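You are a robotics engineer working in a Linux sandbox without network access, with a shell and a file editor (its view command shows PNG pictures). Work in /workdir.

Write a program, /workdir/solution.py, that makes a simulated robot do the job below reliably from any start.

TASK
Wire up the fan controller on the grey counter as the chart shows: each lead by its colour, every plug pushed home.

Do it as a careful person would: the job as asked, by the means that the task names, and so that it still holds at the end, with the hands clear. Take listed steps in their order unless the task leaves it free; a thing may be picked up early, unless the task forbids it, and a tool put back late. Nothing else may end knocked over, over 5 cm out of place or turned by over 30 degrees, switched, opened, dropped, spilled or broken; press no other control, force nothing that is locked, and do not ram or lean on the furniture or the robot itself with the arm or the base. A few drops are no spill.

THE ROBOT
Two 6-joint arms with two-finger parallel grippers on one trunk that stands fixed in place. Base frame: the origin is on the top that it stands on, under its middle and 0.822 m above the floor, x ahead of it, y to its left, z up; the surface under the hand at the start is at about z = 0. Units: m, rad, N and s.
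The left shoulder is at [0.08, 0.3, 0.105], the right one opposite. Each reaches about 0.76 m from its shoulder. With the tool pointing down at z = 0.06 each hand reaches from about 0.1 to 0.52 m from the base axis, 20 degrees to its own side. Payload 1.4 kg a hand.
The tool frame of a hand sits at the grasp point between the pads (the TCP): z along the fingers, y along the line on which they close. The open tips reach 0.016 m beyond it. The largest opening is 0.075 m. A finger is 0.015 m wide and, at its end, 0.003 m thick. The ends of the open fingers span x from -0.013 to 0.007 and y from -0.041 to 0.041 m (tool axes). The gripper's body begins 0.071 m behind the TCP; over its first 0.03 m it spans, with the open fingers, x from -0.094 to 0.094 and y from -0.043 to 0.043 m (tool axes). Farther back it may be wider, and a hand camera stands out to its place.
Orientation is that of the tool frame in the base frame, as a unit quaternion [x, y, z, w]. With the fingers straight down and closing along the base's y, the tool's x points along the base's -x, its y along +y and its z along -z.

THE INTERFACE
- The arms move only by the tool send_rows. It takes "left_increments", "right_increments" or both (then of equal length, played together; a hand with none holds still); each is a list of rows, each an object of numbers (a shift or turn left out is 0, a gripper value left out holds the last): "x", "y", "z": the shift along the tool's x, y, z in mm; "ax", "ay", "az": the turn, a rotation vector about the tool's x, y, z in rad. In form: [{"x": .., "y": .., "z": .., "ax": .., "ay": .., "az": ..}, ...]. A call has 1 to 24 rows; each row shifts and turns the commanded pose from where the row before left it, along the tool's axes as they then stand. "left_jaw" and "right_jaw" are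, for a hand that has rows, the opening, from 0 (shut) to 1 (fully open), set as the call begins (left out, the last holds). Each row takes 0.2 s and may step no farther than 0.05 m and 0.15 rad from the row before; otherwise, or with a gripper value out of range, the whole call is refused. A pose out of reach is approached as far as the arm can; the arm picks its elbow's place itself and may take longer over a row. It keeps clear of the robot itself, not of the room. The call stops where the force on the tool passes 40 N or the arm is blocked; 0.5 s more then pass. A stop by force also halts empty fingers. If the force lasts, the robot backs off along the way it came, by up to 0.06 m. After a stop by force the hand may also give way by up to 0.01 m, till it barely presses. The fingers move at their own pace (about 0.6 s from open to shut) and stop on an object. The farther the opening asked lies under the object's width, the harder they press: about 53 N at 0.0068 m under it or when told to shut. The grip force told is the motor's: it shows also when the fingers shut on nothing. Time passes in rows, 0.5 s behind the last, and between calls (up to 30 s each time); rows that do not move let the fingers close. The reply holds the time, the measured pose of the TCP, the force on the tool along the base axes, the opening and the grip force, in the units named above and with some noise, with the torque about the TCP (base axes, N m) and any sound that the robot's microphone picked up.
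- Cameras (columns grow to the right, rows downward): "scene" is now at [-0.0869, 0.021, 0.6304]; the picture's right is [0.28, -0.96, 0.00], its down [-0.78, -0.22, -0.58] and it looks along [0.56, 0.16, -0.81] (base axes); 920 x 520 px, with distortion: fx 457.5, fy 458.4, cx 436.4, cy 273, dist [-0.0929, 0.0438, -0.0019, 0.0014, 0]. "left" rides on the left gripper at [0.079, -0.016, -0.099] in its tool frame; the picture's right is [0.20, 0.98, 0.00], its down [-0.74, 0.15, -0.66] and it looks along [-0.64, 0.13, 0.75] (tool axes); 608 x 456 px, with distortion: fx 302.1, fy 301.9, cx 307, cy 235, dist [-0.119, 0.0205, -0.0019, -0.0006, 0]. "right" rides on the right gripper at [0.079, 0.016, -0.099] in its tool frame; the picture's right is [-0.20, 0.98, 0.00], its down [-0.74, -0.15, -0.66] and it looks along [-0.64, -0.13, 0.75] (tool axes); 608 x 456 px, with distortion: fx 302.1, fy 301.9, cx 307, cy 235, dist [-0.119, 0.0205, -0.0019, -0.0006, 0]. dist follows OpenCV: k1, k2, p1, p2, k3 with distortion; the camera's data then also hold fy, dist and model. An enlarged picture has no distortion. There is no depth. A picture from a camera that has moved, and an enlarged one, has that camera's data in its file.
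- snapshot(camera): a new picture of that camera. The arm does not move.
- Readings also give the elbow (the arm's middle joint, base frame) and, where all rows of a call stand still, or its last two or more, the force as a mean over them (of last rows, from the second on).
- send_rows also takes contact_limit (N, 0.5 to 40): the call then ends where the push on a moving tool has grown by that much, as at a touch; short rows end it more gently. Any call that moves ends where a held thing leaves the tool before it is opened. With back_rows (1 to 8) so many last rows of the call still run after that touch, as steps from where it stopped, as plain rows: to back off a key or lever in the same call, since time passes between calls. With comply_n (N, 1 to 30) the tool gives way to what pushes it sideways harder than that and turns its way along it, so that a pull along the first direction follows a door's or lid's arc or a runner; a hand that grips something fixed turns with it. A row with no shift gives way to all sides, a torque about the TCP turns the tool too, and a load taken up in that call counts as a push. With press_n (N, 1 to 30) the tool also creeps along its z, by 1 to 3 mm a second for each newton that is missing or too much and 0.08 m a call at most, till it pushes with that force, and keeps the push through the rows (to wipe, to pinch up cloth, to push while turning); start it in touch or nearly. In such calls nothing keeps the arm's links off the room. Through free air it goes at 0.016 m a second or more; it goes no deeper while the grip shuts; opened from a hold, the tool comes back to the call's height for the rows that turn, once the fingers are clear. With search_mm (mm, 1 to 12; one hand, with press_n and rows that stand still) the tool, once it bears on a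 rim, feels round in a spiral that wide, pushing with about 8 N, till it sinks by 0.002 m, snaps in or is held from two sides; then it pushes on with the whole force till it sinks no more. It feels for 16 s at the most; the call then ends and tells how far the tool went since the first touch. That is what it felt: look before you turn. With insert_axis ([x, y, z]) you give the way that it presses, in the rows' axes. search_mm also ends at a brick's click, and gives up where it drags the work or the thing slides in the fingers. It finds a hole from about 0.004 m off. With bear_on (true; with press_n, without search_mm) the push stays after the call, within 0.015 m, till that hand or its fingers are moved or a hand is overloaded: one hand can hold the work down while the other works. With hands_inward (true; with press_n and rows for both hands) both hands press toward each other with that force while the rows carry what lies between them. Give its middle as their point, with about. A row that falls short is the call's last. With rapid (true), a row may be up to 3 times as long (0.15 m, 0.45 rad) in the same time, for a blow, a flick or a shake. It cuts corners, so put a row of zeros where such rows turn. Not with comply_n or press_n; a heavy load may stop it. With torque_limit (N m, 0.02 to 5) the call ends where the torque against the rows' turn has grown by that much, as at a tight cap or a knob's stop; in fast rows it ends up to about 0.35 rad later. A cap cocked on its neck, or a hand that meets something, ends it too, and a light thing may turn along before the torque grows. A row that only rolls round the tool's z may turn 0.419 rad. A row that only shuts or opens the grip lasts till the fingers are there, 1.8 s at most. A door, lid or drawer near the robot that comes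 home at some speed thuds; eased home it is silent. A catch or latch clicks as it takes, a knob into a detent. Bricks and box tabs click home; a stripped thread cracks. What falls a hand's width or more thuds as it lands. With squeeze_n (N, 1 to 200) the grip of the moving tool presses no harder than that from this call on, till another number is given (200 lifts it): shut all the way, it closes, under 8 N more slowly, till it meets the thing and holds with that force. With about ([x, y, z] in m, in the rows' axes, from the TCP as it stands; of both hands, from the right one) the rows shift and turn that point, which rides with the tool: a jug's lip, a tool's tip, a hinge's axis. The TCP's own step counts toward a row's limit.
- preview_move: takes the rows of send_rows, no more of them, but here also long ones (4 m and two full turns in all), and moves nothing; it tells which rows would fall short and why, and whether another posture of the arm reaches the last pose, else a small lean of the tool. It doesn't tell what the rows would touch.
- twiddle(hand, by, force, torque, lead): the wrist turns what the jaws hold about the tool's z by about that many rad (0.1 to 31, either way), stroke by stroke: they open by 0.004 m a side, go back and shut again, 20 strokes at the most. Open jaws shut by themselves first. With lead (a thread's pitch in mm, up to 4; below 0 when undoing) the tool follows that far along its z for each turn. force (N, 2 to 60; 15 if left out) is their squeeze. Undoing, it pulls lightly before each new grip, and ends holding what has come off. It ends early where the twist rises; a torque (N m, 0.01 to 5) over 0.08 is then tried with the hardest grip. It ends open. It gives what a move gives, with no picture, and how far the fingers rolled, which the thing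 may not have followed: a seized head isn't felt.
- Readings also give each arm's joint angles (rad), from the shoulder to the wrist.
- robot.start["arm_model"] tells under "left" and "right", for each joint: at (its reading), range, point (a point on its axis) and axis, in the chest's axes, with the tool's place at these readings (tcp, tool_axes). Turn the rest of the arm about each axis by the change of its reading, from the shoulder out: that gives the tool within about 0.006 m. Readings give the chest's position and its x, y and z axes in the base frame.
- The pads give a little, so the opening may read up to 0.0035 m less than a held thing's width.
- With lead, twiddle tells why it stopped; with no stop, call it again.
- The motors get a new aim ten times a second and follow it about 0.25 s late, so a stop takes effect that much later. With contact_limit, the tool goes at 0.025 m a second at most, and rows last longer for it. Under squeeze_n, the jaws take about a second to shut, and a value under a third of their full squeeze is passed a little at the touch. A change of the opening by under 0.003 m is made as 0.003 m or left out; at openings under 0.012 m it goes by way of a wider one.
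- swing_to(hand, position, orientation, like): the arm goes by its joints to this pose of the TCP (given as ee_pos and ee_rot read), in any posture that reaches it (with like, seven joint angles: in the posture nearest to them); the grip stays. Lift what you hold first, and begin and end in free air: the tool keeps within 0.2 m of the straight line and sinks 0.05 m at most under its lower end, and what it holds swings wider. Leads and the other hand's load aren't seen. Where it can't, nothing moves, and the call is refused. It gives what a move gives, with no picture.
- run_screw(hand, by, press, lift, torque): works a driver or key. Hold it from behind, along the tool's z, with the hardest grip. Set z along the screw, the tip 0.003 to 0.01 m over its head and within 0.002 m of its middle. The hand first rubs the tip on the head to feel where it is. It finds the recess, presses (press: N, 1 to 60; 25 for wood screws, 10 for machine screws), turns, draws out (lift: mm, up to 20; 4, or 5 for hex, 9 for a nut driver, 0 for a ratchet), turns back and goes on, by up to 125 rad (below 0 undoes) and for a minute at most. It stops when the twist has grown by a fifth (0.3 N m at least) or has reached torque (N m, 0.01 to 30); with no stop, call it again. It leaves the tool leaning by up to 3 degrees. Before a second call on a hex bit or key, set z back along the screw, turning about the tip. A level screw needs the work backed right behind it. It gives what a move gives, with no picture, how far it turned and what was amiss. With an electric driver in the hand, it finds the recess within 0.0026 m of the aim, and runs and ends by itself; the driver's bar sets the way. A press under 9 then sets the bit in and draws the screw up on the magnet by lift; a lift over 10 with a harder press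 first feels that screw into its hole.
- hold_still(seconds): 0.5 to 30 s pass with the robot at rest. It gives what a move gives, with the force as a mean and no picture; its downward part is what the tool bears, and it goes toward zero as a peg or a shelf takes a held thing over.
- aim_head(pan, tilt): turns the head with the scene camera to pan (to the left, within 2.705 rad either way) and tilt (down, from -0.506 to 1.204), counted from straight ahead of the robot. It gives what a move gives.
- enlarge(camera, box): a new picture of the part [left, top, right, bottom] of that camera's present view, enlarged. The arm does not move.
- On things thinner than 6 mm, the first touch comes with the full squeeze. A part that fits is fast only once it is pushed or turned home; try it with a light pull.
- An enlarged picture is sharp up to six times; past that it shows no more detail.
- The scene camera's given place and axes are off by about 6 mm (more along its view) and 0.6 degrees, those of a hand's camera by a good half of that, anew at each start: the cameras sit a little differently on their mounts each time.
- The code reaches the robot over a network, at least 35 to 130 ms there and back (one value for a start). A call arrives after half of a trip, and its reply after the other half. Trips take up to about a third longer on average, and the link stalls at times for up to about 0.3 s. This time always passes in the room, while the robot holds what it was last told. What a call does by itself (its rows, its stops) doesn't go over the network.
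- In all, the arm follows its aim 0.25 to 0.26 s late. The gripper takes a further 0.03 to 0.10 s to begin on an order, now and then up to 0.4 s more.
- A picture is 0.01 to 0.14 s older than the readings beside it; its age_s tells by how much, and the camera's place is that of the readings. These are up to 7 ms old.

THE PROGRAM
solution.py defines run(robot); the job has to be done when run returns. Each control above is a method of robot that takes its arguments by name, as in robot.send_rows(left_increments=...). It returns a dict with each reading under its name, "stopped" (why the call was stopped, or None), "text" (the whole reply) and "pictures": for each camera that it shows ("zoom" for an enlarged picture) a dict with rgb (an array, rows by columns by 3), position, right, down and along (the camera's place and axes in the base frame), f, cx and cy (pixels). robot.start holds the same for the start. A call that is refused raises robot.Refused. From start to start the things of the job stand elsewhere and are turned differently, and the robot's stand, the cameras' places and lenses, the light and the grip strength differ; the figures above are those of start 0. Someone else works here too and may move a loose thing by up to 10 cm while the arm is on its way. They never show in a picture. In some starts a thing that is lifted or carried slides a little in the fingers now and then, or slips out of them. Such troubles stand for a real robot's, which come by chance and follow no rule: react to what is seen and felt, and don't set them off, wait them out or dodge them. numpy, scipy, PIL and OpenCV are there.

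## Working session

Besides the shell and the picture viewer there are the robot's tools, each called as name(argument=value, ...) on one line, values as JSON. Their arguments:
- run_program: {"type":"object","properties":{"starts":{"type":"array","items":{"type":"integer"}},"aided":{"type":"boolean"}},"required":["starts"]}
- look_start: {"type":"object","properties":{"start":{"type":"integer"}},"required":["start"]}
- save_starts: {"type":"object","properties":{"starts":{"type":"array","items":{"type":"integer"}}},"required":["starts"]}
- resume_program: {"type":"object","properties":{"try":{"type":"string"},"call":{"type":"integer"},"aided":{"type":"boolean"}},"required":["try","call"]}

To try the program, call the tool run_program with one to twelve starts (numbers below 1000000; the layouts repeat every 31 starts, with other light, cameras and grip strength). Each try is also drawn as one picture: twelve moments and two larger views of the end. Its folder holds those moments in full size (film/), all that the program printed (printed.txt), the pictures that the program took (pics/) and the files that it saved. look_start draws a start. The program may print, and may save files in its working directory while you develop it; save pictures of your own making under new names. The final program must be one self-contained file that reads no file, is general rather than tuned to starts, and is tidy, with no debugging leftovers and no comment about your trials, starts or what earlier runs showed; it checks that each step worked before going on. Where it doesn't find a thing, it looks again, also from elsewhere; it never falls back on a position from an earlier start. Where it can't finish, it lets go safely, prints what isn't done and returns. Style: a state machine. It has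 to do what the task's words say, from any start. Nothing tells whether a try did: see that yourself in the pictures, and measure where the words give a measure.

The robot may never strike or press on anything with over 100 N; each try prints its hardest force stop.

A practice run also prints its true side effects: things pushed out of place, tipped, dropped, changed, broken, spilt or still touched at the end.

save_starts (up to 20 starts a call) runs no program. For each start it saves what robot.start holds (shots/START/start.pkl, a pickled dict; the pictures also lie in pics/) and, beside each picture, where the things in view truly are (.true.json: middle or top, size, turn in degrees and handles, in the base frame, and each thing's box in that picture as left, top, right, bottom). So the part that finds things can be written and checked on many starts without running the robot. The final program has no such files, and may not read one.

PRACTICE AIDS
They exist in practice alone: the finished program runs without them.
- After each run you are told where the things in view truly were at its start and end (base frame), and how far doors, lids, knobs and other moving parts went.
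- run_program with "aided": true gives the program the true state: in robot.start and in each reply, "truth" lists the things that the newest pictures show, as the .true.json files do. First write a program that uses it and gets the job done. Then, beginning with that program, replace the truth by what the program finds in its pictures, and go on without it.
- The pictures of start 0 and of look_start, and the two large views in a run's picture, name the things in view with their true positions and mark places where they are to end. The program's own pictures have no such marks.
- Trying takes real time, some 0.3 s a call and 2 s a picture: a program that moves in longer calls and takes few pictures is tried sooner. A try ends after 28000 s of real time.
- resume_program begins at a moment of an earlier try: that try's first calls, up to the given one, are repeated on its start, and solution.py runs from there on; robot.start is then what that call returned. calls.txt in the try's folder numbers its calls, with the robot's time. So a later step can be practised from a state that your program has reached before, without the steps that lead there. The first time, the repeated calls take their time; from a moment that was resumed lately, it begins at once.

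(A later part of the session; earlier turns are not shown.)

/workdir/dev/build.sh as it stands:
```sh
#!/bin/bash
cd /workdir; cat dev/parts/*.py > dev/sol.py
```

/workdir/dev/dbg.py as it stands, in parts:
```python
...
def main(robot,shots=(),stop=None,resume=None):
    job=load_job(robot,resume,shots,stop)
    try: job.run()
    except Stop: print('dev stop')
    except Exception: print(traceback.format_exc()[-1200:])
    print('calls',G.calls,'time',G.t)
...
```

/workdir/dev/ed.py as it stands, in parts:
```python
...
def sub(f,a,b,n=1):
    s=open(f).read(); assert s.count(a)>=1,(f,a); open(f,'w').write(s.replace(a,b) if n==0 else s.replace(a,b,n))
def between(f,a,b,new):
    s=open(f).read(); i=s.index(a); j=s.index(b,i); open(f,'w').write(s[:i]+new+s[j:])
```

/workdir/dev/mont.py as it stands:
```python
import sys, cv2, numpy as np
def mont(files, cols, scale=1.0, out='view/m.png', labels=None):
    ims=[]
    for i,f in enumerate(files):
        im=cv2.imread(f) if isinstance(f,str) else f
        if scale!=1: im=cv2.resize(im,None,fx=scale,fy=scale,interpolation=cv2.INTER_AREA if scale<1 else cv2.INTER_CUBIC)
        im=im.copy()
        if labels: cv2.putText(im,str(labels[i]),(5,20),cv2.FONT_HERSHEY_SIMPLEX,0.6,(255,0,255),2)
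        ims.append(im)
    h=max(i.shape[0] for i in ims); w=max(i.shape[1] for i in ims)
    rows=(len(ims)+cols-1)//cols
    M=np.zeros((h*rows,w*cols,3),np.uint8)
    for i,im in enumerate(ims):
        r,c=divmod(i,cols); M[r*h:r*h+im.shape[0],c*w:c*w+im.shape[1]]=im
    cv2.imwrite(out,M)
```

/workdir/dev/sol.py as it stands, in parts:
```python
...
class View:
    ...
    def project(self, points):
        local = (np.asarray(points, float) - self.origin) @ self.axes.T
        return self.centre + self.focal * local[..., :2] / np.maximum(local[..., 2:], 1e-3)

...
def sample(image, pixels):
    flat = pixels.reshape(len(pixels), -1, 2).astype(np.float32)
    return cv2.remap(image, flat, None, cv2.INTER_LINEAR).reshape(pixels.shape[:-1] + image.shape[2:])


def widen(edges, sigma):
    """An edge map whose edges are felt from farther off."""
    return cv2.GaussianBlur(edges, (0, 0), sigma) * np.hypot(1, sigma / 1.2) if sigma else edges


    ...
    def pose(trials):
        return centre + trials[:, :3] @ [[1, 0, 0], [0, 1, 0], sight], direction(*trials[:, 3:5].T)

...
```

```bash
cd /workdir && cat dev/parts/30_arm.py dev/parts/40_world.py
```

```text
# --------------------------------------------------------------------------- the arms

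def enlarge(robot, camera, box):
    reply = robot.enlarge(camera=camera, box=[int(round(edge)) for edge in box])
    return View.of(reply["pictures"]["zoom"])


class Arm:
    """One arm: its readings, the pose that it was last told, and its hand camera."""

    def __init__(self, robot, hand):
        self.robot, self.hand = robot, hand
        self.heard = ""
        self.read(robot.start)
        self.told = self.place, self.axes
        picture = robot.start["pictures"][hand]
        lens = View.of(picture)
        self.lens = View(lens.rgb, (lens.origin - self.place) @ self.axes, lens.axes @ self.axes, lens.focal, lens.centre)
        self.grey = None
        self.offsets = []  # places as the scene camera gave them, and how far off this hand found them
        self.parked = False

    def read(self, reply):
        hand, side = self.hand, SIDE[self.hand]
        self.place = np.array(reply[hand + "_ee_pos"], float)
        self.axes = Rotation.from_quat(reply[hand + "_ee_rot"]).as_matrix()
        self.force = np.array(reply[hand + "_wrist_force"], float)
        self.opening = reply[hand + "_gripper_width"]
        angles = reply[hand + "_joint angles"]
        self.joints = np.array([-side * angles[0], angles[1], angles[3], angles[4],
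                                -side * (angles[5] - np.pi / 2), -side * angles[6]])
        self.stopped = reply.get("stopped")
        self.heard += "".join(line for line in reply.get("text", "").splitlines() if line.startswith("heard"))

    @property
    def posture(self):
        """The joint angles that the arm was last told."""
        joints = inverse(self.hand, *self.told, -0.5)
        return self.joints if joints is None else joints

    def play(self, poses, step, rest=0, opening=None, **options):
        """Leads the tool along straight lines through poses; False if it was stopped or fell short."""
        if opening is not None:
            options[self.hand + "_jaw"] = opening / FULL_OPENING
        path = [self.told]
        for place, axes in poses:
            start, start_axes = path[-1]
            turn = Rotation.from_matrix(start_axes.T @ axes).as_rotvec()
            count = int(np.ceil(max(norm(place - start) / step, norm(turn) / 0.14)))
            path += [(start + (place - start) * part, start_axes @ Rotation.from_rotvec(turn * part).as_matrix())
                     for part in np.arange(1, count + 1) / max(count, 1)]
        path += path[-1:] * rest
        return all(self.send(path[first:first + 25], options) for first in range(0, len(path) - 1, 24))

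    def send(self, path, options):
        rows = [dict(zip(("x", "y", "z", "ax", "ay", "az"), map(float, [
            *(end[0] - start[0]) @ start[1] * 1000, *Rotation.from_matrix(start[1].T @ end[1]).as_rotvec()])))
                for start, end in zip(path, path[1:])]
        reply = self.robot.send_rows(**{self.hand + "_increments": rows}, **options)
        self.read(reply)
        self.told, self.parked = path[-1], False
        if "out of reach" in reply["text"]:
            self.told = self.place, self.axes
            return False
        if self.stopped:
            named = re.search(r"stopped in row (\d+)", reply["text"])
            row = max(int(named[1]), 1) if named else len(rows)
            (start, _), (end, axes) = path[row - 1:row + 1]
            line = unit(end - start)
            self.told = end + line * (line @ (self.place - end)), axes
        return not self.stopped

    def shift(self, offset, turn=np.eye(3), step=0.02, **options):
        """Shifts and turns the told pose (base axes)."""
        return self.play([(self.told[0] + offset, turn @ self.told[1])], step, **options)

    def grip(self, opening, **options):
        self.play([], 1, rest=4, opening=opening, **options)

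    def follow(self, postures, step=0.03, **options):
        """Goes through postures along straight lines of the joints."""
        poses = []
        for start, end in zip([self.posture, *postures], postures):
            for count in range(1, 200):
                leg = [forward(self.hand, start + (end - start) * part / count) for part in range(count + 1)]
                if all(norm(a[0] - b[0]) < step and np.trace(a[1].T @ b[1]) > 1 + 2 * np.cos(0.13)
                       for a, b in zip(leg, leg[1:])):
                    break
            poses += leg[1:]
        return self.play(poses, step, **options)

    def solve(self, place, axes):
        joints = inverse(self.hand, place, axes, -0.05)
        if joints is None:
            raise Setback("the place is out of reach")
        return joints

    def settle(self, offset, turn=np.eye(3)):
        """Shifts and turns the tool finely: each joint arrives as if the hand sank, so that it always lags alike."""
        place, axes = self.told[0] + offset, turn @ self.told[1]
        joints = self.solve(place, axes)
        rising = self.solve(place + 0.006 * UP, axes) - joints
        run_up = np.where(rising < -1e-6, -1, 1) * np.maximum(abs(rising), 2.5 * JOINT_LAG)
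        return self.follow([joints + run_up, joints], step=0.004, rest=2)

    def bear(self, place, axes, point, force):
        """Goes toward a pose with the soft wrist braced for a downward push of a point of the tool."""
        joints = self.solve(place, axes)
        joints[3:] -= force * jacobian(self.hand, joints, point)[2, 3:] / WRIST_STIFFNESS
        return self.follow([joints], step=0.003, rest=1)

    def own_place(self, place):
        """Where this arm's readings will put a place that the scene camera gave."""
        weights = [1 / (0.05 ** 2 + norm(place - seen) ** 2) for seen, _ in self.offsets]
        return place + sum(weight * offset for weight, (_, offset) in zip(weights, self.offsets)) / (5 + sum(weights))

    def holds_plug(self):
        return 0.0075 < self.opening < 0.0135

    def look(self, point, width):
        """An enlargement round a point (tool frame), that many of the camera's pixels wide; a view in the tool frame."""
        size = np.array(self.lens.rgb.shape[1::-1], float)
        half = size * min(width / size[0], 1) / 2
        middle = np.clip(self.lens.project(point), half, size - half)
        view = enlarge(self.robot, self.hand, [*(middle - half), *(middle + half)])
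        return View(view.rgb, self.lens.origin, self.lens.axes, view.focal, view.centre)

    def in_base(self, view, axes):
        return View(view.rgb, self.place + axes @ view.origin, view.axes @ axes.T, view.focal, view.centre)

    def look_at(self, point, width):
        return self.in_base(self.look((point - self.place) @ self.axes, width), self.axes)

    def calibrate(self):
        """Finds the hand camera's true place and the counter's colour in it, over three backgrounds."""
        side, views, greys = SIDE[self.hand], [], []
        for x, y in ((0.30, 0.28), (0.27, 0.26), (0.24, 0.24), (0.27, 0.20), (0.30, 0.16)):
            place, axes = np.array([x, y * side, 0.13]), tool_axes(-side * 1.9, 0.15)
            self.follow([self.solve(place, axes)], opening=FULL_OPENING)
            views.append(self.look(PINCH, 270))
            greys.append(np.median(views[-1].rgb[:150].reshape(-1, 3), axis=0))
            if len(views) >= 2:
                origin, score = fit_hand_camera(views)
                if score > 0.55:
                    self.lens.origin = origin
                    break
        self.grey = np.median(greys, axis=0)


# --------------------------------------------------------------------------- the counter

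@dataclass
class Grip:
    """A hand's way to take a plug: tilted along it, rolled round it, the pin toward the camera's side unless flipped."""
    hand: str
    tilt: float
    roll: float = 0.0
    flipped: bool = False


class Plug:
    """A loose plug: the middle of its body, where its pin points and how far that dips."""

    def __init__(self, centre, axis, score=1.0):
        self.centre, self.heading, self.score = centre, bearing(axis), score
        self.dip = np.arcsin(-axis[2]) if axis[2] < -0.42 else 0.0
        self.axis = direction(self.heading, -self.dip)

    def grasp(self, grip):
        """The tool pose that takes it."""
        axes = tool_axes(self.heading + np.pi * grip.flipped, grip.tilt)
        axes = Rotation.from_rotvec(grip.roll * direction(self.heading)).as_matrix() @ axes
        pinch = self.centre - self.axis * (0 if grip.flipped else REACH - BODY / 2)
        return pinch - axes @ PINCH, axes


class Counter:
    """What the scene camera knows: the devices, the seated plugs and the loose leads."""

    def __init__(self, robot):
        self.robot = robot
        self.origin = self.axes = self.view = self.grey = self.lens = None
        self.fixed_colours, self.maps, self.seated = {}, {}, {}

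    def to_base(self, points):
        return self.origin + np.asarray(points, float) @ self.axes.T

    def to_panel(self, points):
        return (np.asarray(points, float) - self.origin) @ self.axes

    def socket(self, name):
        return self.to_base([*SOCKETS[name], TOP])

    def walls(self):
        """Points along the upper edges of the cases, each with the direction into its wall."""
        for x0, x1, y0, y1, top in CASES:
            for x in np.linspace(x0 + 0.019, x1 - 0.019, 3):
                yield self.to_base([x, y0, top]), self.axes[:, 1]
                yield self.to_base([x, y1, top]), -self.axes[:, 1]
            for y in np.linspace(y0 + 0.019, y1 - 0.019, int((y1 - y0) / 0.024)):
                yield self.to_base([x1, y, top]), -self.axes[:, 0]

    def aim(self, pan, tilt):
        self.robot.aim_head(pan=pan, tilt=tilt)
        self.lens = View.of(self.robot.snapshot(camera="scene")["pictures"]["scene"])

    def photograph(self):
        """Takes the working area in four enlargements."""
        corners = self.lens.project([[0.05, 0.62, 0], [0.6, 0.62, TOP], [0.6, -0.36, TOP], [0.05, -0.25, 0]])
        low, high = np.maximum(corners.min(axis=0), 0), np.minimum(corners.max(axis=0), self.lens.rgb.shape[1::-1])
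        size = (high - low) * 0.51
        self.view = stitch([enlarge(self.robot, "scene", [*corner, *(corner + size)])
                            for corner in product(*zip(low, high - size))])
        bare = lattice(np.linspace(0.1, 0.45, 40), np.linspace(-0.2, 0.2, 40), [0])
        self.grey = np.median(sample(self.view.rgb, self.view.project(bare[:, None]))[:, 0], axis=0)
        self.maps = {}

    def find_devices(self):
        self.photograph()
        place, turn, score = fit_panel(self.view)
        if score < 0.45:
            return False
        self.origin, self.axes = np.array([*place, 0]), about(2, turn)
        devices = self.cover(np.vstack([CASES, TABS, BACKDROP]), 0.004)
        self.fixed_colours = {
            colour: cv2.dilate((devices & (self.view.colour_map(colour, self.grey) > 0.3)).astype(np.uint8),
                               np.ones((3, 3), np.uint8)) > 0 for colour in PIN_LENGTH}
        return True

    def cover(self, blocks, margin):
        """The pixels of the scene picture that show these blocks."""
        image = np.zeros(self.view.rgb.shape[:2], np.uint8)
        for x0, x1, y0, y1, top in blocks:
            corners = list(product((x0 - margin, x1 + margin), (y0 - margin, y1 + margin), (0, top + margin)))
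            cv2.fillConvexPoly(image, cv2.convexHull(self.view.project(self.to_base(corners)).astype(np.int32)), 1)
        return image > 0

    def colour_map(self, colour):
        if colour not in self.maps:
            self.maps[colour] = self.view.colour_map(colour, self.grey) * ~self.fixed_colours[colour]
        return self.maps[colour]

    def support_height(self, point):
        x, y, _ = self.to_panel(point)
        return max([0.0] + [top for x0, x1, y0, y1, top in CASES if x0 < x < x1 and y0 < y < y1])

    def resting_place(self, pixel):
        """Where the sight line through a pixel first comes within a plug's radius of the counter or a case."""
        points = np.array([self.view.at_height(pixel, height) for height in np.linspace(TOP + 0.006, 0.006, 21)])
        meets = block_distance(self.to_panel(points), CASES) < 0.0062
        point = points[meets.argmax() if meets.any() else -1]
        on_counter = 0 < point[0] < self.origin[0] + 0.27 and -0.45 < point[1] < 0.68
        return point if on_counter and block_distance(point, ROBOT_FEET) > 0 else None

    def loose_plugs(self, colour):
        """The plugs of that colour that are in no socket, judged by their outline and their edges; the likeliest first."""
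        view, plugs = self.view, []
        standing = [view.project(self.socket(name) + BODY / 2 * UP)
                    for name, seated in self.seated.items() if seated == colour]
        for outline, centre, axis in find_plugs(view, self.colour_map(colour), self.resting_place)[:6]:
            if all(norm(view.project(centre) - pixel) > 0.012 * view.scale(centre) for pixel in standing):
                part = view.around(centre, 80)
                centre, axis, score = fit_loose_plug(part, part.colour_map(colour, self.grey, True), colour,
                                                     centre, axis, 0.006, 0.3, 0.003)
                plugs.append(Plug(centre, axis, (outline + score) / 2))
        return sorted(plugs, key=lambda plug: -plug.score)

    def still_seated(self, name):
        """Whether the lead's colour shows where that socket's plug should stand."""
        body = self.socket(name) + lattice([-0.003, 0.003], [-0.003, 0, 0.003], np.linspace(0.002, 0.026, 7))
        part = self.view.around(body[0], 60)
        return sample(part.colour_map(self.seated[name], self.grey), part.project(body[None])).mean() > 0.3

    def clutter(self, colours):
        """A function that gives the distance of points on the counter from the nearest of these leads."""
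        xs, ys = np.arange(-0.05, 0.65, 0.002), np.arange(-0.5, 0.75, 0.002)
        pixels = self.view.project(np.stack(np.broadcast_arrays(xs[:, None], ys, 0.003), axis=-1))
        leads = sample(np.max([self.colour_map(colour) for colour in colours], axis=0), pixels) > 0.6
        distance = cv2.distanceTransform((~leads).astype(np.uint8), cv2.DIST_L2, 3) * 0.002
        return lambda points: sample(distance, (np.atleast_2d(points)[:, None, 1::-1] - [ys[0], xs[0]]) / 0.002)[:, 0]

    def clearance(self, place, axes, opening=PICK_OPENING, apart_from=None):
        """The hand's distance from the devices, the seated plugs and the robot's own feet."""
        centres, radii = hand_balls(place, axes, opening)
        standing = [(x - 0.006, x + 0.006, y - 0.006, y + 0.006, TOP + 0.045)
                    for x, y in (SOCKETS[name] for name in self.seated if name != apart_from)]
        distance = np.minimum(block_distance(self.to_panel(centres), np.vstack([CASES, BACKDROP, *standing])),
                              block_distance(centres, ROBOT_FEET))
        return (distance - radii).min()

    def arch_distance(self, points, finishing=None):
        """How far points are from the upright planes in which the finished leads arch, and one that is being finished."""
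        distance = np.ones(len(points))
        for _, *ends in WIRING:
            if set(ends) <= {*self.seated, finishing}:
                start, end = (self.socket(name)[:2] for name in ends)
                part = np.clip((points[:, :2] - start) @ (end - start) / norm(end - start) ** 2, 0, 1)
                distance = np.minimum(distance, norm(points[:, :2] - start - part[:, None] * (end - start), axis=1))
        return distance

    def intrusion(self, place, axes, finishing=None):
        """How much of the hand (0 to 1) is among those arches; a lead that is pushed over stays bent."""
        centres, radii = hand_balls(place, axes, PICK_OPENING)
        return ramp(self.arch_distance(centres, finishing) - radii, 0.05, 0).mean()

    def route(self, hand, start, end):
        """Postures from one to another, round the front of the finished leads and as low as clears everything."""
        def cost(corners):
            poses = [forward(hand, joints) for joints in steps_through(corners, 8)]
            return sum(norm(place - before[0]) * (1 + 15 * self.intrusion(place, axes))
                       for before, (place, axes) in zip(poses, poses[1:]))

        front = [self.to_base([-0.13, y, 0.1]) for y in (-0.24, -0.1, 0.04, 0.18)]
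        options = [[start, *(moved(hand, start + (end - start) * (index + 1) / (count + 1), place)
                             for index, place in enumerate(places)), end]
                   for count in range(3) for places in permutations(front, count)]
        level = steps_through(min(options, key=cost), 6)
        for height in (0.08, 0.11, 0.14, 0.17, 0.20):
            way = [at_height(hand, joints, height) for joints in level]
            if all(self.clearance(*forward(hand, joints)) > 0.025 for joints in way[1:-1]):
                break
        return [*way, end]
```

```bash
cd /workdir && cat dev/parts/50_job.py
```

```text
# --------------------------------------------------------------------------- the job

class Held:
    """A plug in the fingers (tool frame)."""

    def __init__(self, colour, pose, score):
        self.pose, self.score, self.reach, self.angle = pose, score, pose[0], pose[3]
        (self.front,), (self.axis,) = held_pose(pose[None])
        self.length = self.reach + PIN_LENGTH[colour]
        self.tip = self.front + PIN_LENGTH[colour] * self.axis

    def standoff(self, lean):
        """How far the pinch is from a wall that the plug leans on: by its tip, its front or its side."""
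        return max(along * np.sin(lean) + radius
                   for along, radius in ((self.length, 0.0018), (self.reach, CORNER_RADIUS), (0.014, CORNER_RADIUS)))


@dataclass
class Plan:
    """How a plug is to be taken, and where to lay it down if it cannot go straight to its socket."""
    cost: float
    plug: Plug
    grip: Grip
    rest: Plug = None


class Job:
    """The state machine: each state is a method that returns the next one."""

    def __init__(self, robot):
        self.robot = robot
        self.arms = {hand: Arm(robot, hand) for hand in SIDE}
        self.counter = Counter(robot)
        self.attempts = dict.fromkeys(SOCKETS, 0)
        self.colour = self.socket = self.other_end = None
        self.plan = self.arm = self.held = self.ring = self.ring_radius = self.level = None
        self.seating, self.failures, self.turnings, self.approaches = {}, [], 0, 0

    def run(self):
        state = self.prepare
        while state:
            try:
                state = state()
            except (Setback, self.robot.Refused) as trouble:
                print(f"{self.colour} lead, {self.socket}: {trouble}")
                state = self.recover

    # ---- moving about

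    def travel(self, place, axes, **options):
        """Takes the working arm to a pose, clear of everything that stands on the way."""
        arm = self.arm
        way = self.counter.route(arm.hand, arm.posture, arm.solve(place, axes))
        if not arm.follow(way[1:] if arm.parked else way, **options):
            raise Setback("the arm was stopped on its way")

    def park(self, arm):
        """Takes an arm out of the scene camera's sight."""
        if not arm.parked:
            arm.parked = arm.follow([at_height(arm.hand, arm.posture, max(arm.place[2], 0.24)), PARK[arm.hand]], step=0.045)

    # ---- planning

    def awkwardness(self, plug, grip):
        """What it costs to work at a plug with this grip; infinite where the hand cannot get there."""
        place, axes = plug.grasp(grip)
        if any(inverse(grip.hand, place + shift, axes, 0.07) is None for shift in (0, 0.04 * UP, -0.06 * axes[:, 2])):
            return np.inf
        room = self.counter.clearance(place + 0.002 * UP, axes)
        if room < -0.008:
            return np.inf
        return 70 * max(0.004 - room, 0) + 0.2 * abs(grip.roll) + self.counter.intrusion(place, axes)

    def insertions(self, hand, tilts, margin):
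        """Cost, heading and tilt of the ways for this arm to work at the present socket, the best first."""
        socket, options = self.counter.socket(self.socket), []
        home = bearing(shoulder(hand) - socket)
        for turn, tilt in product(np.linspace(-0.8, 0.8, 9), tilts):
            axes = tool_axes(home + turn, -tilt)
            place = socket + REACH * UP - axes @ PINCH
            room = min(self.counter.clearance(place + 0.01 * UP, axes), 0.02)
            if room > margin / 2 and inverse(hand, place + 0.02 * UP - margin * direction(home), axes, 0.1) is not None:
                intrusion = self.counter.intrusion(place, axes, self.socket)
                options.append((0.01 * abs(turn) + 0.06 * tilt + 0.06 * intrusion - room, home + turn, tilt))
        return sorted(options)

    def least_angle(self, hand):
        """The least angle between fingers and plug with which this arm can work at the present socket."""
        return min(tilt for _, _, tilt in self.insertions(hand, INSERT_TILTS, 0.012))

    def wall(self, hand, angle):
        """The best case wall for turning a plug held at that angle: a point of its edge, the way in and the tool's tilt."""
        counter, options = self.counter, []
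        socket = counter.socket(self.socket)
        tilts = np.linspace(np.clip(angle - GREATEST_LEAN, INSERT_TILTS[1], STEEPEST_TILT), STEEPEST_TILT, 4)
        if angle > STEEPEST_TILT + GREATEST_LEAN + 0.15:
            return None
        for (edge, normal), tilt, skew in product(counter.walls(), np.unique(tilts), (0, 0.3, -0.3)):
            inward = direction(bearing(normal) + skew)
            axes = tool_axes(bearing(inward), -tilt)
            start, end = (edge + 0.012 * UP + along * inward - axes @ PINCH for along in (-0.04, 0))
            tether = norm(edge - counter.socket(self.other_end)) if self.other_end in counter.seated else 0
            if tether > TETHER or any(inverse(hand, place, axes, 0.08) is None for place in (start, start + 0.035 * UP, end)):
                continue
            room = min(counter.clearance(place + 0.01 * UP, axes, 0.012) for place in (start, end))
            if room > 0.004:
                detour = norm(edge - self.arms[hand].place) + 2 * norm(edge - socket)
                risk = (2 * abs(skew) + 0.3 * ramp(tether, TETHER - 0.07, TETHER) + ramp(room, 0.011, 0.004)
                        + counter.intrusion(end, axes) + 0.5 * counter.intrusion(end, axes, self.socket))
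                options.append((detour + risk + 0.5 * tilt, edge, inward, tilt))
        return min(options, key=lambda option: option[0])[1:] if options else None

    def seating_grips(self):
        """The cost of each hand and angle of grip from which a plug can be brought into the present socket."""
        grips, socket = {}, self.counter.socket(self.socket)
        for hand in SIDE:
            if ways := self.insertions(hand, INSERT_TILTS, 0.012):
                crossing = ramp(self.counter.arch_distance(np.linspace(socket, shoulder(hand), 30)).min(), 0.045, 0.035)
                grips |= {(hand, angle): 5 * ways[0][0] + crossing + 0.3 * angle
                          for angle in PICK_ANGLES if self.wall(hand, angle)}
        least = min(grips.values(), default=0)
        return {grip: 0.2 + cost - least for grip, cost in grips.items() if cost < least + 0.35}

    def spots(self):
        """Places on the open counter that the present lead can reach, and a measure of the clutter there."""
        counter = self.counter
        grid = lattice(np.arange(0.10, 0.50, 0.025), np.arange(-0.35, 0.58, 0.025), [0.006])
        blocks = np.vstack([CASES, TABS, BACKDROP])
        free = (block_distance(counter.to_panel(grid), blocks) > 0.035) & (block_distance(grid, ROBOT_FEET) > 0.04)
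        if self.other_end in counter.seated:
            free &= norm(grid - counter.socket(self.other_end), axis=1) < TETHER - 0.08
        return grid[free], counter.clutter([colour for colour in PIN_LENGTH if colour != self.colour])

    def resting_poses(self, plug):
        """Places and directions for a plug to be laid down in, the cheapest first."""
        spots, clutter = self.spots()
        options = []
        for heading in np.radians(np.arange(0, 360, 15)):
            axis = direction(heading)
            crowding = np.max([ramp(clutter(spots + along * axis), 0.02, 0.008)
                               for along in (0.02, 0, -0.02, -0.04)], axis=0)
            costs = norm(spots - plug.centre, axis=1) + 0.06 * abs(wrap(heading - plug.heading)) + 0.15 * crowding
            options += [(cost, Plug(spot, axis)) for cost, spot in zip(costs, spots)]
        return sorted(options, key=lambda option: option[0])

    def lay_plan(self, plug, grip, poses):
        """The cheapest way to lay a plug, held in this grip, where it can be taken for seating; None if there is none."""
        def ready(rest):
            return any(all(self.awkwardness(Plug(rest.centre, direction(rest.heading + turn)), Grip(hand, np.pi / 2 - angle)) < 0.05
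                           for turn in (0, 0.3, -0.3)) for hand, angle in self.seating if 0.9 < angle < 1.2)

        return next((Plan(0.8 + cost, plug, grip, rest) for cost, rest in poses
                     if self.awkwardness(rest, replace(grip, roll=0)) < 0.05 and ready(rest)), None)

    def plans(self, plug):
        """Ways to get this plug into a hand that can seat it; what has failed at this place costs more."""
        def effort(grip):
            return self.awkwardness(plug, grip) + sum(
                0.15 + 0.25 * (grip.hand == other.hand and grip.flipped == other.flipped) + 0.3 * (grip == other)
                for centre, other in self.failures if norm(centre - plug.centre) < 0.015)

        found = [Plan(cost + effort(grip := Grip(hand, tilt, roll)), plug, grip)
                 for (hand, angle), cost in self.seating.items() for roll in PICK_ROLLS
                 if abs(tilt := np.pi / 2 - plug.dip - angle) < 0.6]
        if all(plan.cost > 0.9 for plan in found):
            poses = self.resting_poses(plug)
            for hand, flipped in product(SIDE, (False, True)):
                grip = min((Grip(hand, tilt, roll, flipped) for tilt in np.radians([0, 15, -15, 30, -30])
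                            for roll in PICK_ROLLS), key=effort)
                if effort(grip) < np.inf and (plan := self.lay_plan(plug, grip, poses)):
                    found.append(replace(plan, cost=plan.cost + effort(grip)))
        return [plan for plan in found if plan.cost < np.inf]

    # ---- looking with the hand camera

    def sight_plug(self, expected, width, reach, turn, depth_doubt):
        """The loose plug within reach of the expected one."""
        view = self.arm.look_at(expected.centre, width)
        return Plug(*fit_loose_plug(view, view.colour_map(self.colour, self.arm.grey, True), self.colour,
                                    expected.centre, expected.axis, reach, turn, depth_doubt))

    def sight_held(self, usual, doubt, width=170):
        """Fits the plug in the fingers in a close picture, which it returns."""
        arm = self.arm
        if not arm.holds_plug():
            raise Setback("the plug has left the fingers")
        view = arm.look(held_pose(usual[None] + [0.003, 0, 0, 0, 0, 0])[0][0], width)
        mask = view.colour_map(self.colour, arm.grey, True)
        fit = fit_held_plug(view, mask, self.colour, usual, doubt)
        if fit[1] < (self.held.score - 0.12 if self.held else 0.8):
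            other = fit_held_plug(view, mask, self.colour, usual, DOUBT_SLIPPED)
            fit = other if other[1] > fit[1] + 0.1 else fit
        self.held = Held(self.colour, *fit)
        if self.held.score < 0.5:
            raise Setback("the plug is not properly in the fingers")
        return view

    def sight_socket(self, doubt, width=170):
        """Fits the held plug and the socket's ring in one picture; the ring's face also tells the true vertical."""
        view = self.sight_held(self.held.pose, DOUBT_FIRM, width)
        arm, held = self.arm, self.held
        hidden = np.zeros(view.rgb.shape[:2], np.uint8)
        corners = np.hstack(ridge_points(view, held.front[None], held.axis[None], held.pose[5:], (0, BODY)))[0]
        cv2.fillConvexPoly(hidden, cv2.convexHull(corners.astype(np.int32)), 1)
        ring, up, score = fit_ring(arm.in_base(view, self.axes), self.ring, self.ring_radius, doubt,
                                   cv2.dilate(hidden, np.ones((7, 7))) > 0)
        if score < 0.3:
            raise Setback("the socket is not seen under the plug")
        righting = turn_between(up, UP)
        self.ring, self.level = arm.place + righting @ (ring - arm.place), righting @ self.level

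    def gauge_ring(self):
        """Corrects the ring's distance from the camera while the pin's tip rests on it."""
        camera = self.arm.place + self.axes @ self.arm.lens.origin
        scale = np.clip(1 + self.depth / (camera - self.ring)[2], 0.95, 1.05)
        self.ring, self.ring_radius = camera + scale * (self.ring - camera), scale * self.ring_radius

    @property
    def axes(self):
        """The tool's true axes."""
        return self.level @ self.arm.axes

    @property
    def to_hole(self):
        """The way from the pin's tip to the middle of the socket's face."""
        return self.ring - self.arm.place - self.axes @ self.held.tip

    @property
    def depth(self):
        return self.to_hole[2]

    @property
    def miss(self):
        return norm(self.to_hole[:2])

    @property
    def lean(self):
        """How far the pin points from straight into the socket."""
        return np.arcsin(norm((self.axes @ self.held.axis)[:2]))

    # ---- states

    def prepare(self):
        for arm in self.arms.values():
            arm.calibrate()
            self.park(arm)
        for pan, tilt in ((0.28, 0.98), (0.2, 0.9), (0.36, 1.04)):
            self.counter.aim(pan, tilt)
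            if self.counter.find_devices():
                return self.survey
        print("Not done: the controller and its devices were not found.")
        return None

    def survey(self):
        """Sees which plugs are in their sockets, chooses the next empty one and finds a plug for it."""
        counter = self.counter
        for arm in self.arms.values():
            self.park(arm)
        counter.photograph()
        for name in [name for name in counter.seated if not counter.still_seated(name)]:
            print(f"The plug in {name} has come out.")
            del counter.seated[name]
        empty = [(colour, socket, other) for colour, *ends in WIRING for socket, other in (ends, ends[::-1])
                 if socket not in counter.seated and self.attempts[socket] < 12]
        if not empty:
            return self.finish
        self.colour, self.socket, self.other_end = min(empty, key=lambda entry: self.attempts[entry[1]] // 8)
        self.attempts[self.socket] += 1
        self.seating = self.seating_grips()
        plugs = counter.loose_plugs(self.colour)[:3]
        return self.choose([plug for plug in plugs if plug.score > max(plugs[0].score - 0.15, 0.62)])

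    def choose(self, plugs):
        """Decides which of these plugs to take, and how."""
        plans = [plan for plug in plugs for plan in self.plans(plug)]
        if not plans:
            raise Setback("no plug lies where a hand can take it")
        self.plan = min(plans, key=lambda plan: plan.cost - 6 * min(plan.plug.score, 0.8))
        self.arm, self.held, self.turnings = self.arms[self.plan.grip.hand], None, 0
        for arm in self.arms.values():
            if arm is not self.arm:
                self.park(arm)
        return self.pick

    def pick(self):
        """Comes down over the plug in steps, looking each time, and takes it near its rear end."""
        arm, planned, grip = self.arm, self.plan.plug, self.plan.grip
        plug = Plug(arm.own_place(planned.centre), planned.axis)
        place, axes = plug.grasp(grip)
        self.travel(place - 0.06 * axes[:, 2], axes, opening=PICK_OPENING)
        plug = self.sight_plug(plug, 400, 0.05, 0.9, 0.005)
        if plug.score > 0.63 and plug.axis @ planned.axis < 0.95 and planned.score < 1:
            return self.choose([Plug(plug.centre + planned.centre - arm.own_place(planned.centre), plug.axis)])
        self.failures.append((planned.centre, grip))
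        for height in (0.022, 0.012):
            if plug.score < 0.63:
                raise Setback("the plug is not where it was")
            place, axes = plug.grasp(grip)
            above = arm.told[0] + (place - arm.place) * [1, 1, 0], axes @ arm.axes.T @ arm.told[1]
            if not arm.play([above, (above[0] + (place[2] + height - arm.place[2]) * UP, above[1])], 0.012):
                raise Setback("the hand cannot get to the plug")
            if height > 0.02:
                plug = self.sight_plug(plug, 220, 0.016, 0.4, 0.004)
        for _ in range(3):
            arm.shift(place - arm.place - 0.003 * UP, step=0.004, rest=1)
            seen = self.sight_plug(plug, 200, 0.01, 0.3, 0.002)
            plug = seen if seen.score > 0.6 else plug
            place, axes = plug.grasp(grip)
            error = place - arm.place
            if (abs(error @ plug.axis) < 0.003 and norm(error[:2]) < 0.005 and error[2] > -0.004
                    and abs(axes[:, 1] @ arm.axes[:, 0]) < 0.2):
                break
            if error[2] < -0.004:
                arm.grip(2 * PICK_OPENING)  # wipes aside what lies under a finger
            arm.shift(0.014 * UP)
            arm.shift((place - arm.place) * [1, 1, 0], about(2, wrap(bearing(axes[:, 1]) - bearing(arm.axes[:, 1]))),
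                      opening=PICK_OPENING, rest=1)
        arm.grip(0, squeeze_n=FIRM_GRIP)
        if not arm.holds_plug():
            raise Setback("the fingers missed the plug")
        if norm(offset := plug.centre - planned.centre) < 0.03:
            arm.offsets.append((planned.centre, offset))
        arm.shift(0.04 * UP, step=0.01)
        if self.plan.rest:
            return self.lay_down
        self.sight_held(np.array([REACH - 0.002, -0.002, 0, np.pi / 2 - grip.tilt - plug.dip, 0, 0]), DOUBT_TAKEN)
        return self.stand

    def lay_down(self):
        """Puts the plug where a hand can take it for seating."""
        arm, plan = self.arm, self.plan
        place, axes = plan.rest.grasp(replace(plan.grip, roll=0))
        place = arm.own_place(place)
        self.travel(place + 0.04 * UP, axes)
        arm.shift(place + 0.002 * UP - arm.place, step=0.008, rest=1)
        arm.grip(PICK_OPENING)
        arm.shift(0.05 * UP, step=0.01)
        return self.survey

    def stand(self):
        """Leads the plug against a case's wall in a light grip, which swings it upright in the fingers."""
        arm, held = self.arm, self.held
        if not (0.011 < held.reach < 0.029 and abs(held.pose[1]) < 0.008):
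            raise Setback("the plug sits badly in the fingers")
        least = self.least_angle(arm.hand)
        if held.angle < min(least + 0.35, STEEPEST_TILT + 0.1):
            return self.carry
        self.turnings += 1
        wall = self.wall(arm.hand, held.angle)
        if self.turnings > 4 or not wall:
            raise Setback("the plug cannot be stood up in the fingers")
        edge, inward, tilt = wall
        angle, axes = max(least + 0.12, tilt - 0.35), tool_axes(bearing(inward), -tilt)
        place = arm.own_place(edge) + 0.011 * UP - axes @ PINCH - (held.standoff(held.angle - tilt) + 0.016) * inward
        self.travel(place + 0.035 * UP, axes)
        arm.shift(-0.035 * UP, rest=1)
        for _ in range(5):
            before = arm.place
            arm.shift(0.008 * inward, step=0.004, rest=1)
            if (arm.place - before) @ inward < 0.004:
                break
        goal = (arm.place + arm.axes @ PINCH) @ inward + held.standoff(held.angle - tilt) - held.standoff(angle - tilt) + 0.002
        arm.grip(0, squeeze_n=LIGHT_GRIP)
        for rise in (0.003, 0, 0, 0, 0):
            missing = goal - (arm.place + arm.axes @ PINCH) @ inward
            if missing < 0.0008:
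                break
            arm.shift(min(missing, 0.016) * inward + rise * UP, step=0.003, rest=2)
        arm.grip(0, squeeze_n=FIRM_GRIP)
        clear = arm.place - 0.008 * inward
        arm.play([(clear, axes), (clear + 0.035 * UP, axes)], 0.01)
        print("aimed", np.degrees([angle, tilt]).round(), self.counter.to_panel(edge).round(3))
        self.sight_held(np.array([*held.pose[:3], angle, *held.pose[4:]]), DOUBT_TAKEN)
        return self.stand

    def carry(self):
        """Brings the plug over its socket."""
        arm, socket = self.arm, self.counter.socket(self.socket)
        self.ring, self.ring_radius, self.level, self.approaches = arm.own_place(socket), RING_RADIUS, np.eye(3), 0
        ways = self.insertions(arm.hand, [self.held.angle], 0)
        if not ways:
            raise Setback("the socket is out of reach with this grip")
        axes = tool_axes(ways[0][1], -self.held.angle)
        self.travel(self.ring + 0.03 * UP - axes @ self.held.tip, axes)
        arm.settle(-0.012 * UP)
        self.sight_socket(RING_SOUGHT, 300)
        arm.offsets.append((socket, self.ring - socket))
        return self.aim

    def aim(self):
        """Brings the pin's tip over the hole and sets the plug straight; corrections shrink where the arm overshoots."""
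        arm, gain, last = self.arm, 1.0, np.zeros(3)
        self.approaches += 1
        if self.approaches > 6:
            raise Setback("the plug does not go in")
        for count in range(7):
            straight = self.lean < 0.025 + 0.005 * count
            if count and straight and self.miss < 0.0008 + 0.0001 * count and -0.008 < self.depth < -0.001:
                break
            turn = np.eye(3) if straight else turn_between(self.axes @ self.held.axis, -UP)
            error = self.to_hole + 0.004 * UP
            if error @ last < -0.3 * (last @ last):
                gain = max(0.6 * gain, 0.4)
            swing = (np.eye(3) - turn) @ self.axes @ self.held.tip
            arm.settle(gain * error + swing, turn)
            self.sight_socket(RING_KNOWN if count or self.approaches > 1 else RING_NEARED)
            last = error
        return self.push

    def push(self):
        """Pushes the plug home in short steps, hard only once its pin is seen to have entered."""
        arm, length = self.arm, PIN_LENGTH[self.colour]
        (above, axes), resting = arm.told, arm.force[2]
        mouth, arm.heard, force, entered = above + self.depth * UP, "", -3, None
        for depth in np.arange(0.001, length + 0.028, 0.002):
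            arm.bear(mouth - depth * UP, axes, self.held.tip, max(force + 3, 0))
            force, snapped = arm.force[2] - resting, "snap" in arm.heard
            print(f"{depth * 1000:.0f}:{force:.0f}", "*" * snapped, end="")
            if arm.stopped or force > (15 if snapped else 23):
                arm.bear(mouth - (length - 0.002) * UP, axes, self.held.tip, 0)
                self.sight_socket(RING_KNOWN)
                if self.depth > length - (0.003 if snapped else 0.0012) and self.miss < 0.003:
                    self.counter.seated[self.socket] = self.colour
                    print("home", self.socket)
                    return self.release
                if entered and self.depth < entered + 0.001:
                    self.gauge_ring()
                break
            if force > 11 and not snapped and not entered:
                self.sight_socket(RING_KNOWN)
                if self.depth < 0.0028 or self.miss > 0.003:
                    self.gauge_ring()
                    break
                entered = self.depth
        print("failed", self.socket, self.ring_radius)
        for rise in (0.001, 0.008, 0.014):
            arm.play([(above + rise * UP, axes)], 0.003, rest=2)
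            self.sight_socket(RING_KNOWN)
            if self.depth < -0.002:
                break
        return self.aim if self.held.angle < STEEPEST_TILT + 0.1 else self.stand

    def release(self):
        arm = self.arm
        arm.grip(PICK_OPENING)
        arm.shift(-0.08 * arm.axes[:, 2], step=0.01, contact_limit=5)
        return self.survey

    def recover(self):
        """Lifts the hand clear; a plug that it still holds goes back on the open counter."""
        arm, plan = self.arm, self.plan
        if not arm or arm.parked:
            return self.survey
        if arm.holds_plug() and not plan.rest:
            arm.grip(0, squeeze_n=FIRM_GRIP)
            arm.shift(0.04 * UP, step=0.005)
            here = Plug(arm.place * [1, 1, 0], direction(bearing(arm.axes[:, 0])))
            self.plan = self.lay_plan(here, Grip(arm.hand, 0.55), self.resting_poses(here))
            if self.plan:
                return self.lay_down
        arm.grip(PICK_OPENING, squeeze_n=FIRM_GRIP)
        arm.shift(0.04 * UP, step=0.01)
        return self.survey

    def finish(self):
        for arm in self.arms.values():
            self.park(arm)
        missing = [socket for socket in SOCKETS if socket not in self.counter.seated]
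        print("Not done: no plug is home in " + ", ".join(missing) if missing else "All twelve plugs are home.")
        return None


def run(robot):
    Job(robot).run()
```

```bash
cd /workdir && sh dev/build.sh && cat > solution.py <<'E'
import sys; sys.path.insert(0,'/workdir/dev')
import dbg
def run(robot): dbg.main(robot,shots=('release',),stop=lambda j,n:sum(j.attempts.values())>=22 and n=='survey')
E
cat dev/l.sh; cat dev/w.py
```

```text
#!/bin/sh
# usage: l.sh RUN from to [m]   (m: with move lines)
R=$(ls -d /workdir/runs/$1* | tail -1)
if [ "$4" = m ]; then awk -v a=$2 -v b=$3 '$1>=a && $1<=b' $R/log.txt | cut -c1-${W:-170}
elif [ "$4" = s ]; then awk -v a=$2 -v b=$3 '$1>=a && $1<=b' $R/log.txt | grep -E "==|!!|stopped" | cut -c1-${W:-150}
else awk -v a=$2 -v b=$3 '$1>=a && $1<=b' $R/log.txt | grep -v "^.\{15\}     \." | cut -c1-${W:-170}; fi
import sys,glob,os; sys.path.insert(0,'/workdir/dev')
from mont import *
# usage: w.py run cols width [pattern|a-b ...]   (dbg pictures)
run=sys.argv[1]; run=sorted(glob.glob('/workdir/runs/*' if run=='-' else '/workdir/runs/'+run+'*'))[-1]
fs=sorted(glob.glob(run+'/dbg/*.jpg')); pats=[s for s in sys.argv[4:] if not s[0].isdigit()]; rng=[[int(x) for x in (s+'-'+s).split('-')[:2]] for s in sys.argv[4:] if s[0].isdigit()]
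fs=[f for f in fs if (not pats or any(p in os.path.basename(f) for p in pats)) and (not rng or any(a<=int(os.path.basename(f)[:4])<=b for a,b in rng))]
W=int(sys.argv[3]); ims=[cv2.imread(f) for f in fs]; ims=[cv2.resize(i,(W,int(W*i.shape[0]/i.shape[1])),interpolation=cv2.INTER_AREA) for i in ims]
mont(ims,int(sys.argv[2]),1,os.environ.get('O','/workdir/view/m0.png'),[os.path.basename(f)[:-4] for f in fs]); print(run,len(fs))
```

run_program(starts=[0])

```text
start 0: the program ran to its end; ended at 30 s after 23 calls; force stops 0; side effects: none; picture: runs/038_start0/film.png
truly, at the start (base frame, m): yellow lead middle [0.345, 0.491, 0.002]; yellow plug middle [0.366, 0.359, 0.006], turned -162.0 degrees; yellow plug middle [0.408, 0.373, 0.006], turned 18.0 degrees; green lead middle [0.235, -0.189, 0.002]; green plug middle [0.204, -0.059, 0.006], turned -176.0 degrees; green plug middle [0.248, -0.056, 0.006], turned 4.0 degrees; white lead middle [0.417, -0.247, 0.002]; white plug middle [0.403, -0.115, 0.006], turned 176.0 degrees; white plug middle [0.447, -0.118, 0.006], turned -4.0 degrees; blue lead middle [0.207, 0.465, 0.002]; blue plug middle [0.186, 0.335, 0.006], turned -180.0 degrees; blue plug middle [0.23, 0.336, 0.006], turned -180.0 degrees; red lead middle [0.262, 0.169, 0.002]; red plug middle [0.234, 0.041, 0.006], turned 178.0 degrees; red plug middle [0.278, 0.039, 0.006], turned 143.0 degrees; orange lead middle [0.355, -0.226, 0.002]
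truly, at the end (base frame, m): yellow lead middle [0.345, 0.491, 0.002]; yellow plug middle [0.366, 0.359, 0.006], turned -162.0 degrees; yellow plug middle [0.408, 0.373, 0.006], turned 18.0 degrees; green lead middle [0.235, -0.189, 0.002]; green plug middle [0.204, -0.059, 0.006], turned -176.0 degrees; green plug middle [0.248, -0.056, 0.006], turned 4.0 degrees; white lead middle [0.417, -0.247, 0.002]; white plug middle [0.403, -0.115, 0.006], turned 176.0 degrees; blue lead middle [0.207, 0.465, 0.002]; blue plug middle [0.186, 0.335, 0.006], turned -180.0 degrees; blue plug middle [0.23, 0.336, 0.006], turned -180.0 degrees; red lead middle [0.262, 0.169, 0.002]; red plug middle [0.234, 0.041, 0.006], turned 178.0 degrees; red plug middle [0.278, 0.039, 0.006], turned 143.0 degrees; orange lead middle [0.355, -0.226, 0.002]; orange plug middle [0.327, -0.098, 0.006], turned -177.0 degrees
 line 1100, in sight_plug
    return Plug(*fit_loose_plug(view, view.colour_map(self.colour, self.arm.grey, True), self.colour,
                 ~~~~~~~~~~~~~~^^^^^^^^^^^^^^^^^^^^^^^^^^^^^^^^^^^^^^^^^^^^^^^^^^^^^^^^^^^^^^^^^^^^^^
                                expected.centre, expected.axis, reach, turn, depth_doubt))
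                                ^^^^^^^^^^^^^^^^^^^^^^^^^^^^^^^^^^^^^^^^^^^^^^^^^^^^^^^^^
  File "/workdir/dev/dbg.py", line 32, in g
    r=f(*a,**k); after(r,*a,**k); return r
  File "/workdir/dev/sol.py", line 480, in fit_loose_plug
    grid = grid[(norm(grid[:, :2], axis=1) < reach) & (sample(mask, view.project(pose(grid)[0][None]))[0] > 0.3)]
                                                       ~~~~~~^^^^^^^^^^^^^^^^^^^^^^^^^^^^^^^^^^^^^^^^^
  File "/workdir/dev/sol.py", line 285, in sample
    return cv2.remap(image, flat, None, cv2.INTER_LINEAR).reshape(pixels.shape[:-1] + image.shape[2:])
           ~~~~~~~~~^^^^^^^^^^^^^^^^^^^^^^^^^^^^^^^^^^^^^
cv2.error: OpenCV(4.12.0) /io/opencv/modules/imgproc/src/imgwarp.cpp:1713: error: (-215:Assertion failed) dst.cols < SHRT_MAX && dst.rows < SHRT_MAX && src.cols < SHRT_MAX && src.rows < SHRT_MAX in function 'remap'


calls 23 time 29.6
```

```bash
cd /workdir && python - <<'E'
import sys; sys.path.insert(0,'dev')
from ed import *
between(V,'def sample(','def widen(','''def sample(image, pixels):
    """The image's values at any array of pixels."""
    count = pixels.size // 2
    rows = np.zeros((-(-count // 1024), 1024, 2), np.float32)
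    rows.reshape(-1, 2)[:count] = pixels.reshape(-1, 2)
    values = cv2.remap(image, rows, None, cv2.INTER_LINEAR).reshape(-1, *image.shape[2:])
    return values[:count].reshape(pixels.shape[:-1] + image.shape[2:])


''')
E
cat dev/ed.py; sh dev/build.sh; grep -n "def sample" -A12 dev/sol.py; grep -n "sample(" dev/sol.py | grep -n "None"
```

```text
H,K,V,A,W,J=['/workdir/dev/parts/'+n for n in ('00_head.py','10_kin.py','20_vision.py','30_arm.py','40_world.py','50_job.py')]; D='/workdir/dev/dbg.py'
def sub(f,a,b,n=1):
    s=open(f).read(); assert s.count(a)>=1,(f,a); open(f,'w').write(s.replace(a,b) if n==0 else s.replace(a,b,n))
def between(f,a,b,new):
    s=open(f).read(); i=s.index(a); j=s.index(b,i); open(f,'w').write(s[:i]+new+s[j:])
283:def sample(image, pixels):
284-    """The image's values at any array of pixels."""
285-    count = pixels.size // 2
286-    rows = np.zeros((-(-count // 1024), 1024, 2), np.float32)
287-    rows.reshape(-1, 2)[:count] = pixels.reshape(-1, 2)
288-    values = cv2.remap(image, rows, None, cv2.INTER_LINEAR).reshape(-1, *image.shape[2:])
289-    return values[:count].reshape(pixels.shape[:-1] + image.shape[2:])
290-
291-
292-def widen(edges, sigma):
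293-    """An edge map whose edges are felt from farther off."""
294-    return cv2.GaussianBlur(edges, (0, 0), sigma) * np.hypot(1, sigma / 1.2) if sigma else edges
295-
2:300:    tensor = sample(edges, starts[..., None, :] + (ends - starts)[..., None, :] * steps).mean(axis=-2)
5:484:    grid = grid[(norm(grid[:, :2], axis=1) < reach) & (sample(mask, view.project(pose(grid)[0][None]))[0] > 0.3)]
9:816:        self.grey = np.median(sample(self.view.rgb, self.view.project(bare[:, None]))[:, 0], axis=0)
10:873:        return sample(part.colour_map(self.seated[name], self.grey), part.project(body[None])).mean() > 0.3
12:881:        return lambda points: sample(distance, (np.atleast_2d(points)[:, None, 1::-1] - [ys[0], xs[0]]) / 0.002)[:, 0]
```

```bash
cd /workdir && python - <<'E'
import sys; sys.path.insert(0,'dev')
from ed import *
sub(V,'sample(mask, view.project(pose(grid)[0][None]))[0] > 0.3','sample(mask, view.project(pose(grid)[0])) > 0.3')
sub(W,'self.view.project(bare[:, None]))[:, 0], axis=0)','self.view.project(bare)), axis=0)')
sub(W,'part.project(body[None])','part.project(body)')
sub(W,'sample(distance, (np.atleast_2d(points)[:, None, 1::-1] - [ys[0], xs[0]]) / 0.002)[:, 0]','sample(distance, (points[:, 1::-1] - [ys[0], xs[0]]) / 0.002)')
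E
sh dev/build.sh; python -m pyflakes dev/sol.py 2>&1 | head
```

```text
python3.13: No module named pyflakes
```

run_program(starts=[0])

```text
start 0: the program ran to its end; ended at 1343 s after 888 calls; force stops 0; side effects: none; picture: runs/039_start0/film.png
truly, at the start (base frame, m): yellow lead middle [0.345, 0.491, 0.002]; yellow plug middle [0.366, 0.359, 0.006], turned -162.0 degrees; yellow plug middle [0.408, 0.373, 0.006], turned 18.0 degrees; green lead middle [0.235, -0.189, 0.002]; green plug middle [0.204, -0.059, 0.006], turned -176.0 degrees; green plug middle [0.248, -0.056, 0.006], turned 4.0 degrees; white lead middle [0.417, -0.247, 0.002]; white plug middle [0.403, -0.115, 0.006], turned 176.0 degrees; white plug middle [0.447, -0.118, 0.006], turned -4.0 degrees; blue lead middle [0.207, 0.465, 0.002]; blue plug middle [0.186, 0.335, 0.006], turned -180.0 degrees; blue plug middle [0.23, 0.336, 0.006], turned -180.0 degrees; red lead middle [0.262, 0.169, 0.002]; red plug middle [0.234, 0.041, 0.006], turned 178.0 degrees; red plug middle [0.278, 0.039, 0.006], turned 143.0 degrees; orange lead middle [0.355, -0.226, 0.002]
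truly, at the end (base frame, m): yellow lead middle [0.345, 0.491, 0.002]; yellow plug middle [0.366, 0.359, 0.006], turned -161.0 degrees; yellow plug middle [0.408, 0.373, 0.006], turned 18.0 degrees; green lead middle [0.235, -0.189, 0.002]; green plug middle [0.204, -0.059, 0.006], turned -176.0 degrees; green plug middle [0.248, -0.056, 0.006], turned 4.0 degrees; white lead middle [0.445, 0.231, 0.004]; white plug middle [0.457, 0.258, 0.006], turned -38.0 degrees; white plug middle [0.452, 0.264, 0.016], turned -126.0 degrees; blue lead middle [0.473, 0.045, 0.058]; blue plug middle [0.338, 0.08, 0.055], turned 123.0 degrees; blue plug middle [0.521, 0.07, 0.055], turned 165.0 degrees; red lead middle [0.454, -0.029, 0.061]; red plug middle [0.521, -0.062, 0.055], turned 94.0 degrees; red plug middle [0.338, 0.029, 0.055], turned 113.0 degrees; orange lead middle [0.355, -0.226, 0.002]
he fingers
aimed [18. 30.] [-0.  -0.1  0. ]
1:0 3:2 5:5 7:8 9:10 11:13 13:14 15:10 *17:15 *19:17 *home controller POWER
aimed [33. 40.] [ 0.1 -0.1  0. ]
1:2 3:1 5:4 7:3 9:7 11:10 13:10 15:14 17:14 19:17 21:18 23:20 25:21 27:24 failed battery POWER 0.0095
1:-0 3:2 5:4 7:5 9:6 11:5 13:10 15:10 17:12 19:15 21:15 23:17 25:18 27:19 *home battery POWER
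aimed [18. 23.] [ 0.1 -0.   0. ]
1:6 3:8 5:13 failed controller FAN 0.00954644141688226
1:7 3:7 5:12 failed controller FAN 0.009558857885987164
1:0 3:4 5:7 7:8 9:14 failed controller FAN 0.009731819803485822
1:4 3:9 5:12 failed controller FAN 0.00974671842969899
1:4 3:8 5:11 7:14 failed controller FAN 0.009719070114823114
1:4 3:5 5:13 failed controller FAN 0.00972307783954776
blue lead, controller FAN: the plug does not go in
aimed [19. 39.] [ 0.1 -0.   0. ]
1:2 3:3 5:7 7:10 9:10 11:12 13:10 *15:14 *17:18 *home controller FAN
aimed [30. 29.] [0.2 0.  0. ]
1:0 3:2 5:1 7:3 9:3 11:6 13:7 15:10 17:12 19:12 21:14 23:13 *25:16 *home blower FAN
white lead, controller ALARM: the plug is not where it was
white lead, controller ALARM: the plug is not where it was
white lead, controller ALARM: the plug is not where it was
white lead, controller ALARM: the plug is not where it was
white lead, controller ALARM: the plug is not where it was
white lead, controller ALARM: the plug is not where it was
white lead, buzzer ALARM: the plug is not where it was
white lead, buzzer ALARM: the plug is not where it was
white lead, buzzer ALARM: the plug is not where it was
aimed [21. 24.] [0.1 0.1 0. ]
1:3 3:3 5:10 7:8 9:13 failed buzzer ALARM 0.009527211862256026
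1:1 3:4 5:7 7:12 failed buzzer ALARM 0.009554995682997836
1:7 3:6 5:12 failed buzzer ALARM 0.009567149573454241
1:6 3:8 5:10 7:10 9:14 failed buzzer ALARM 0.009560924059289386
1:5 3:4 5:11 7:11 9:15 failed buzzer ALARM 0.009596417648487758
1:6 3:9 5:8 7:11 9:15 failed buzzer ALARM 0.00960635465806541
white lead, buzzer ALARM: the plug does not go in
white lead, buzzer ALARM: the plug is not where it was
aimed [21. 36.] [0.2 0.  0. ]
1:-1 3:6 5:5 7:6 9:11 failed buzzer ALARM 0.00960126615920142
1:1 3:9 5:12 failed buzzer ALARM 0.00968354642704965
1:7 3:3 5:8 7:8 9:12 failed buzzer ALARM 0.009610997448017997
1:5 3:5 5:8 7:11 9:11 11:12 failed buzzer ALARM 0.009827609164215198
1:5 3:5 5:9 7:10 9:9 11:8 13:11 15:10 17:9 19:10 21:10 23:9 25:9 27:8 29:9 31:9 33:12 failed buzzer ALARM 0.009487095644547324
white lead, buzzer ALARM: the place is out of reach
dev stop
calls 888 time 1342.9
```

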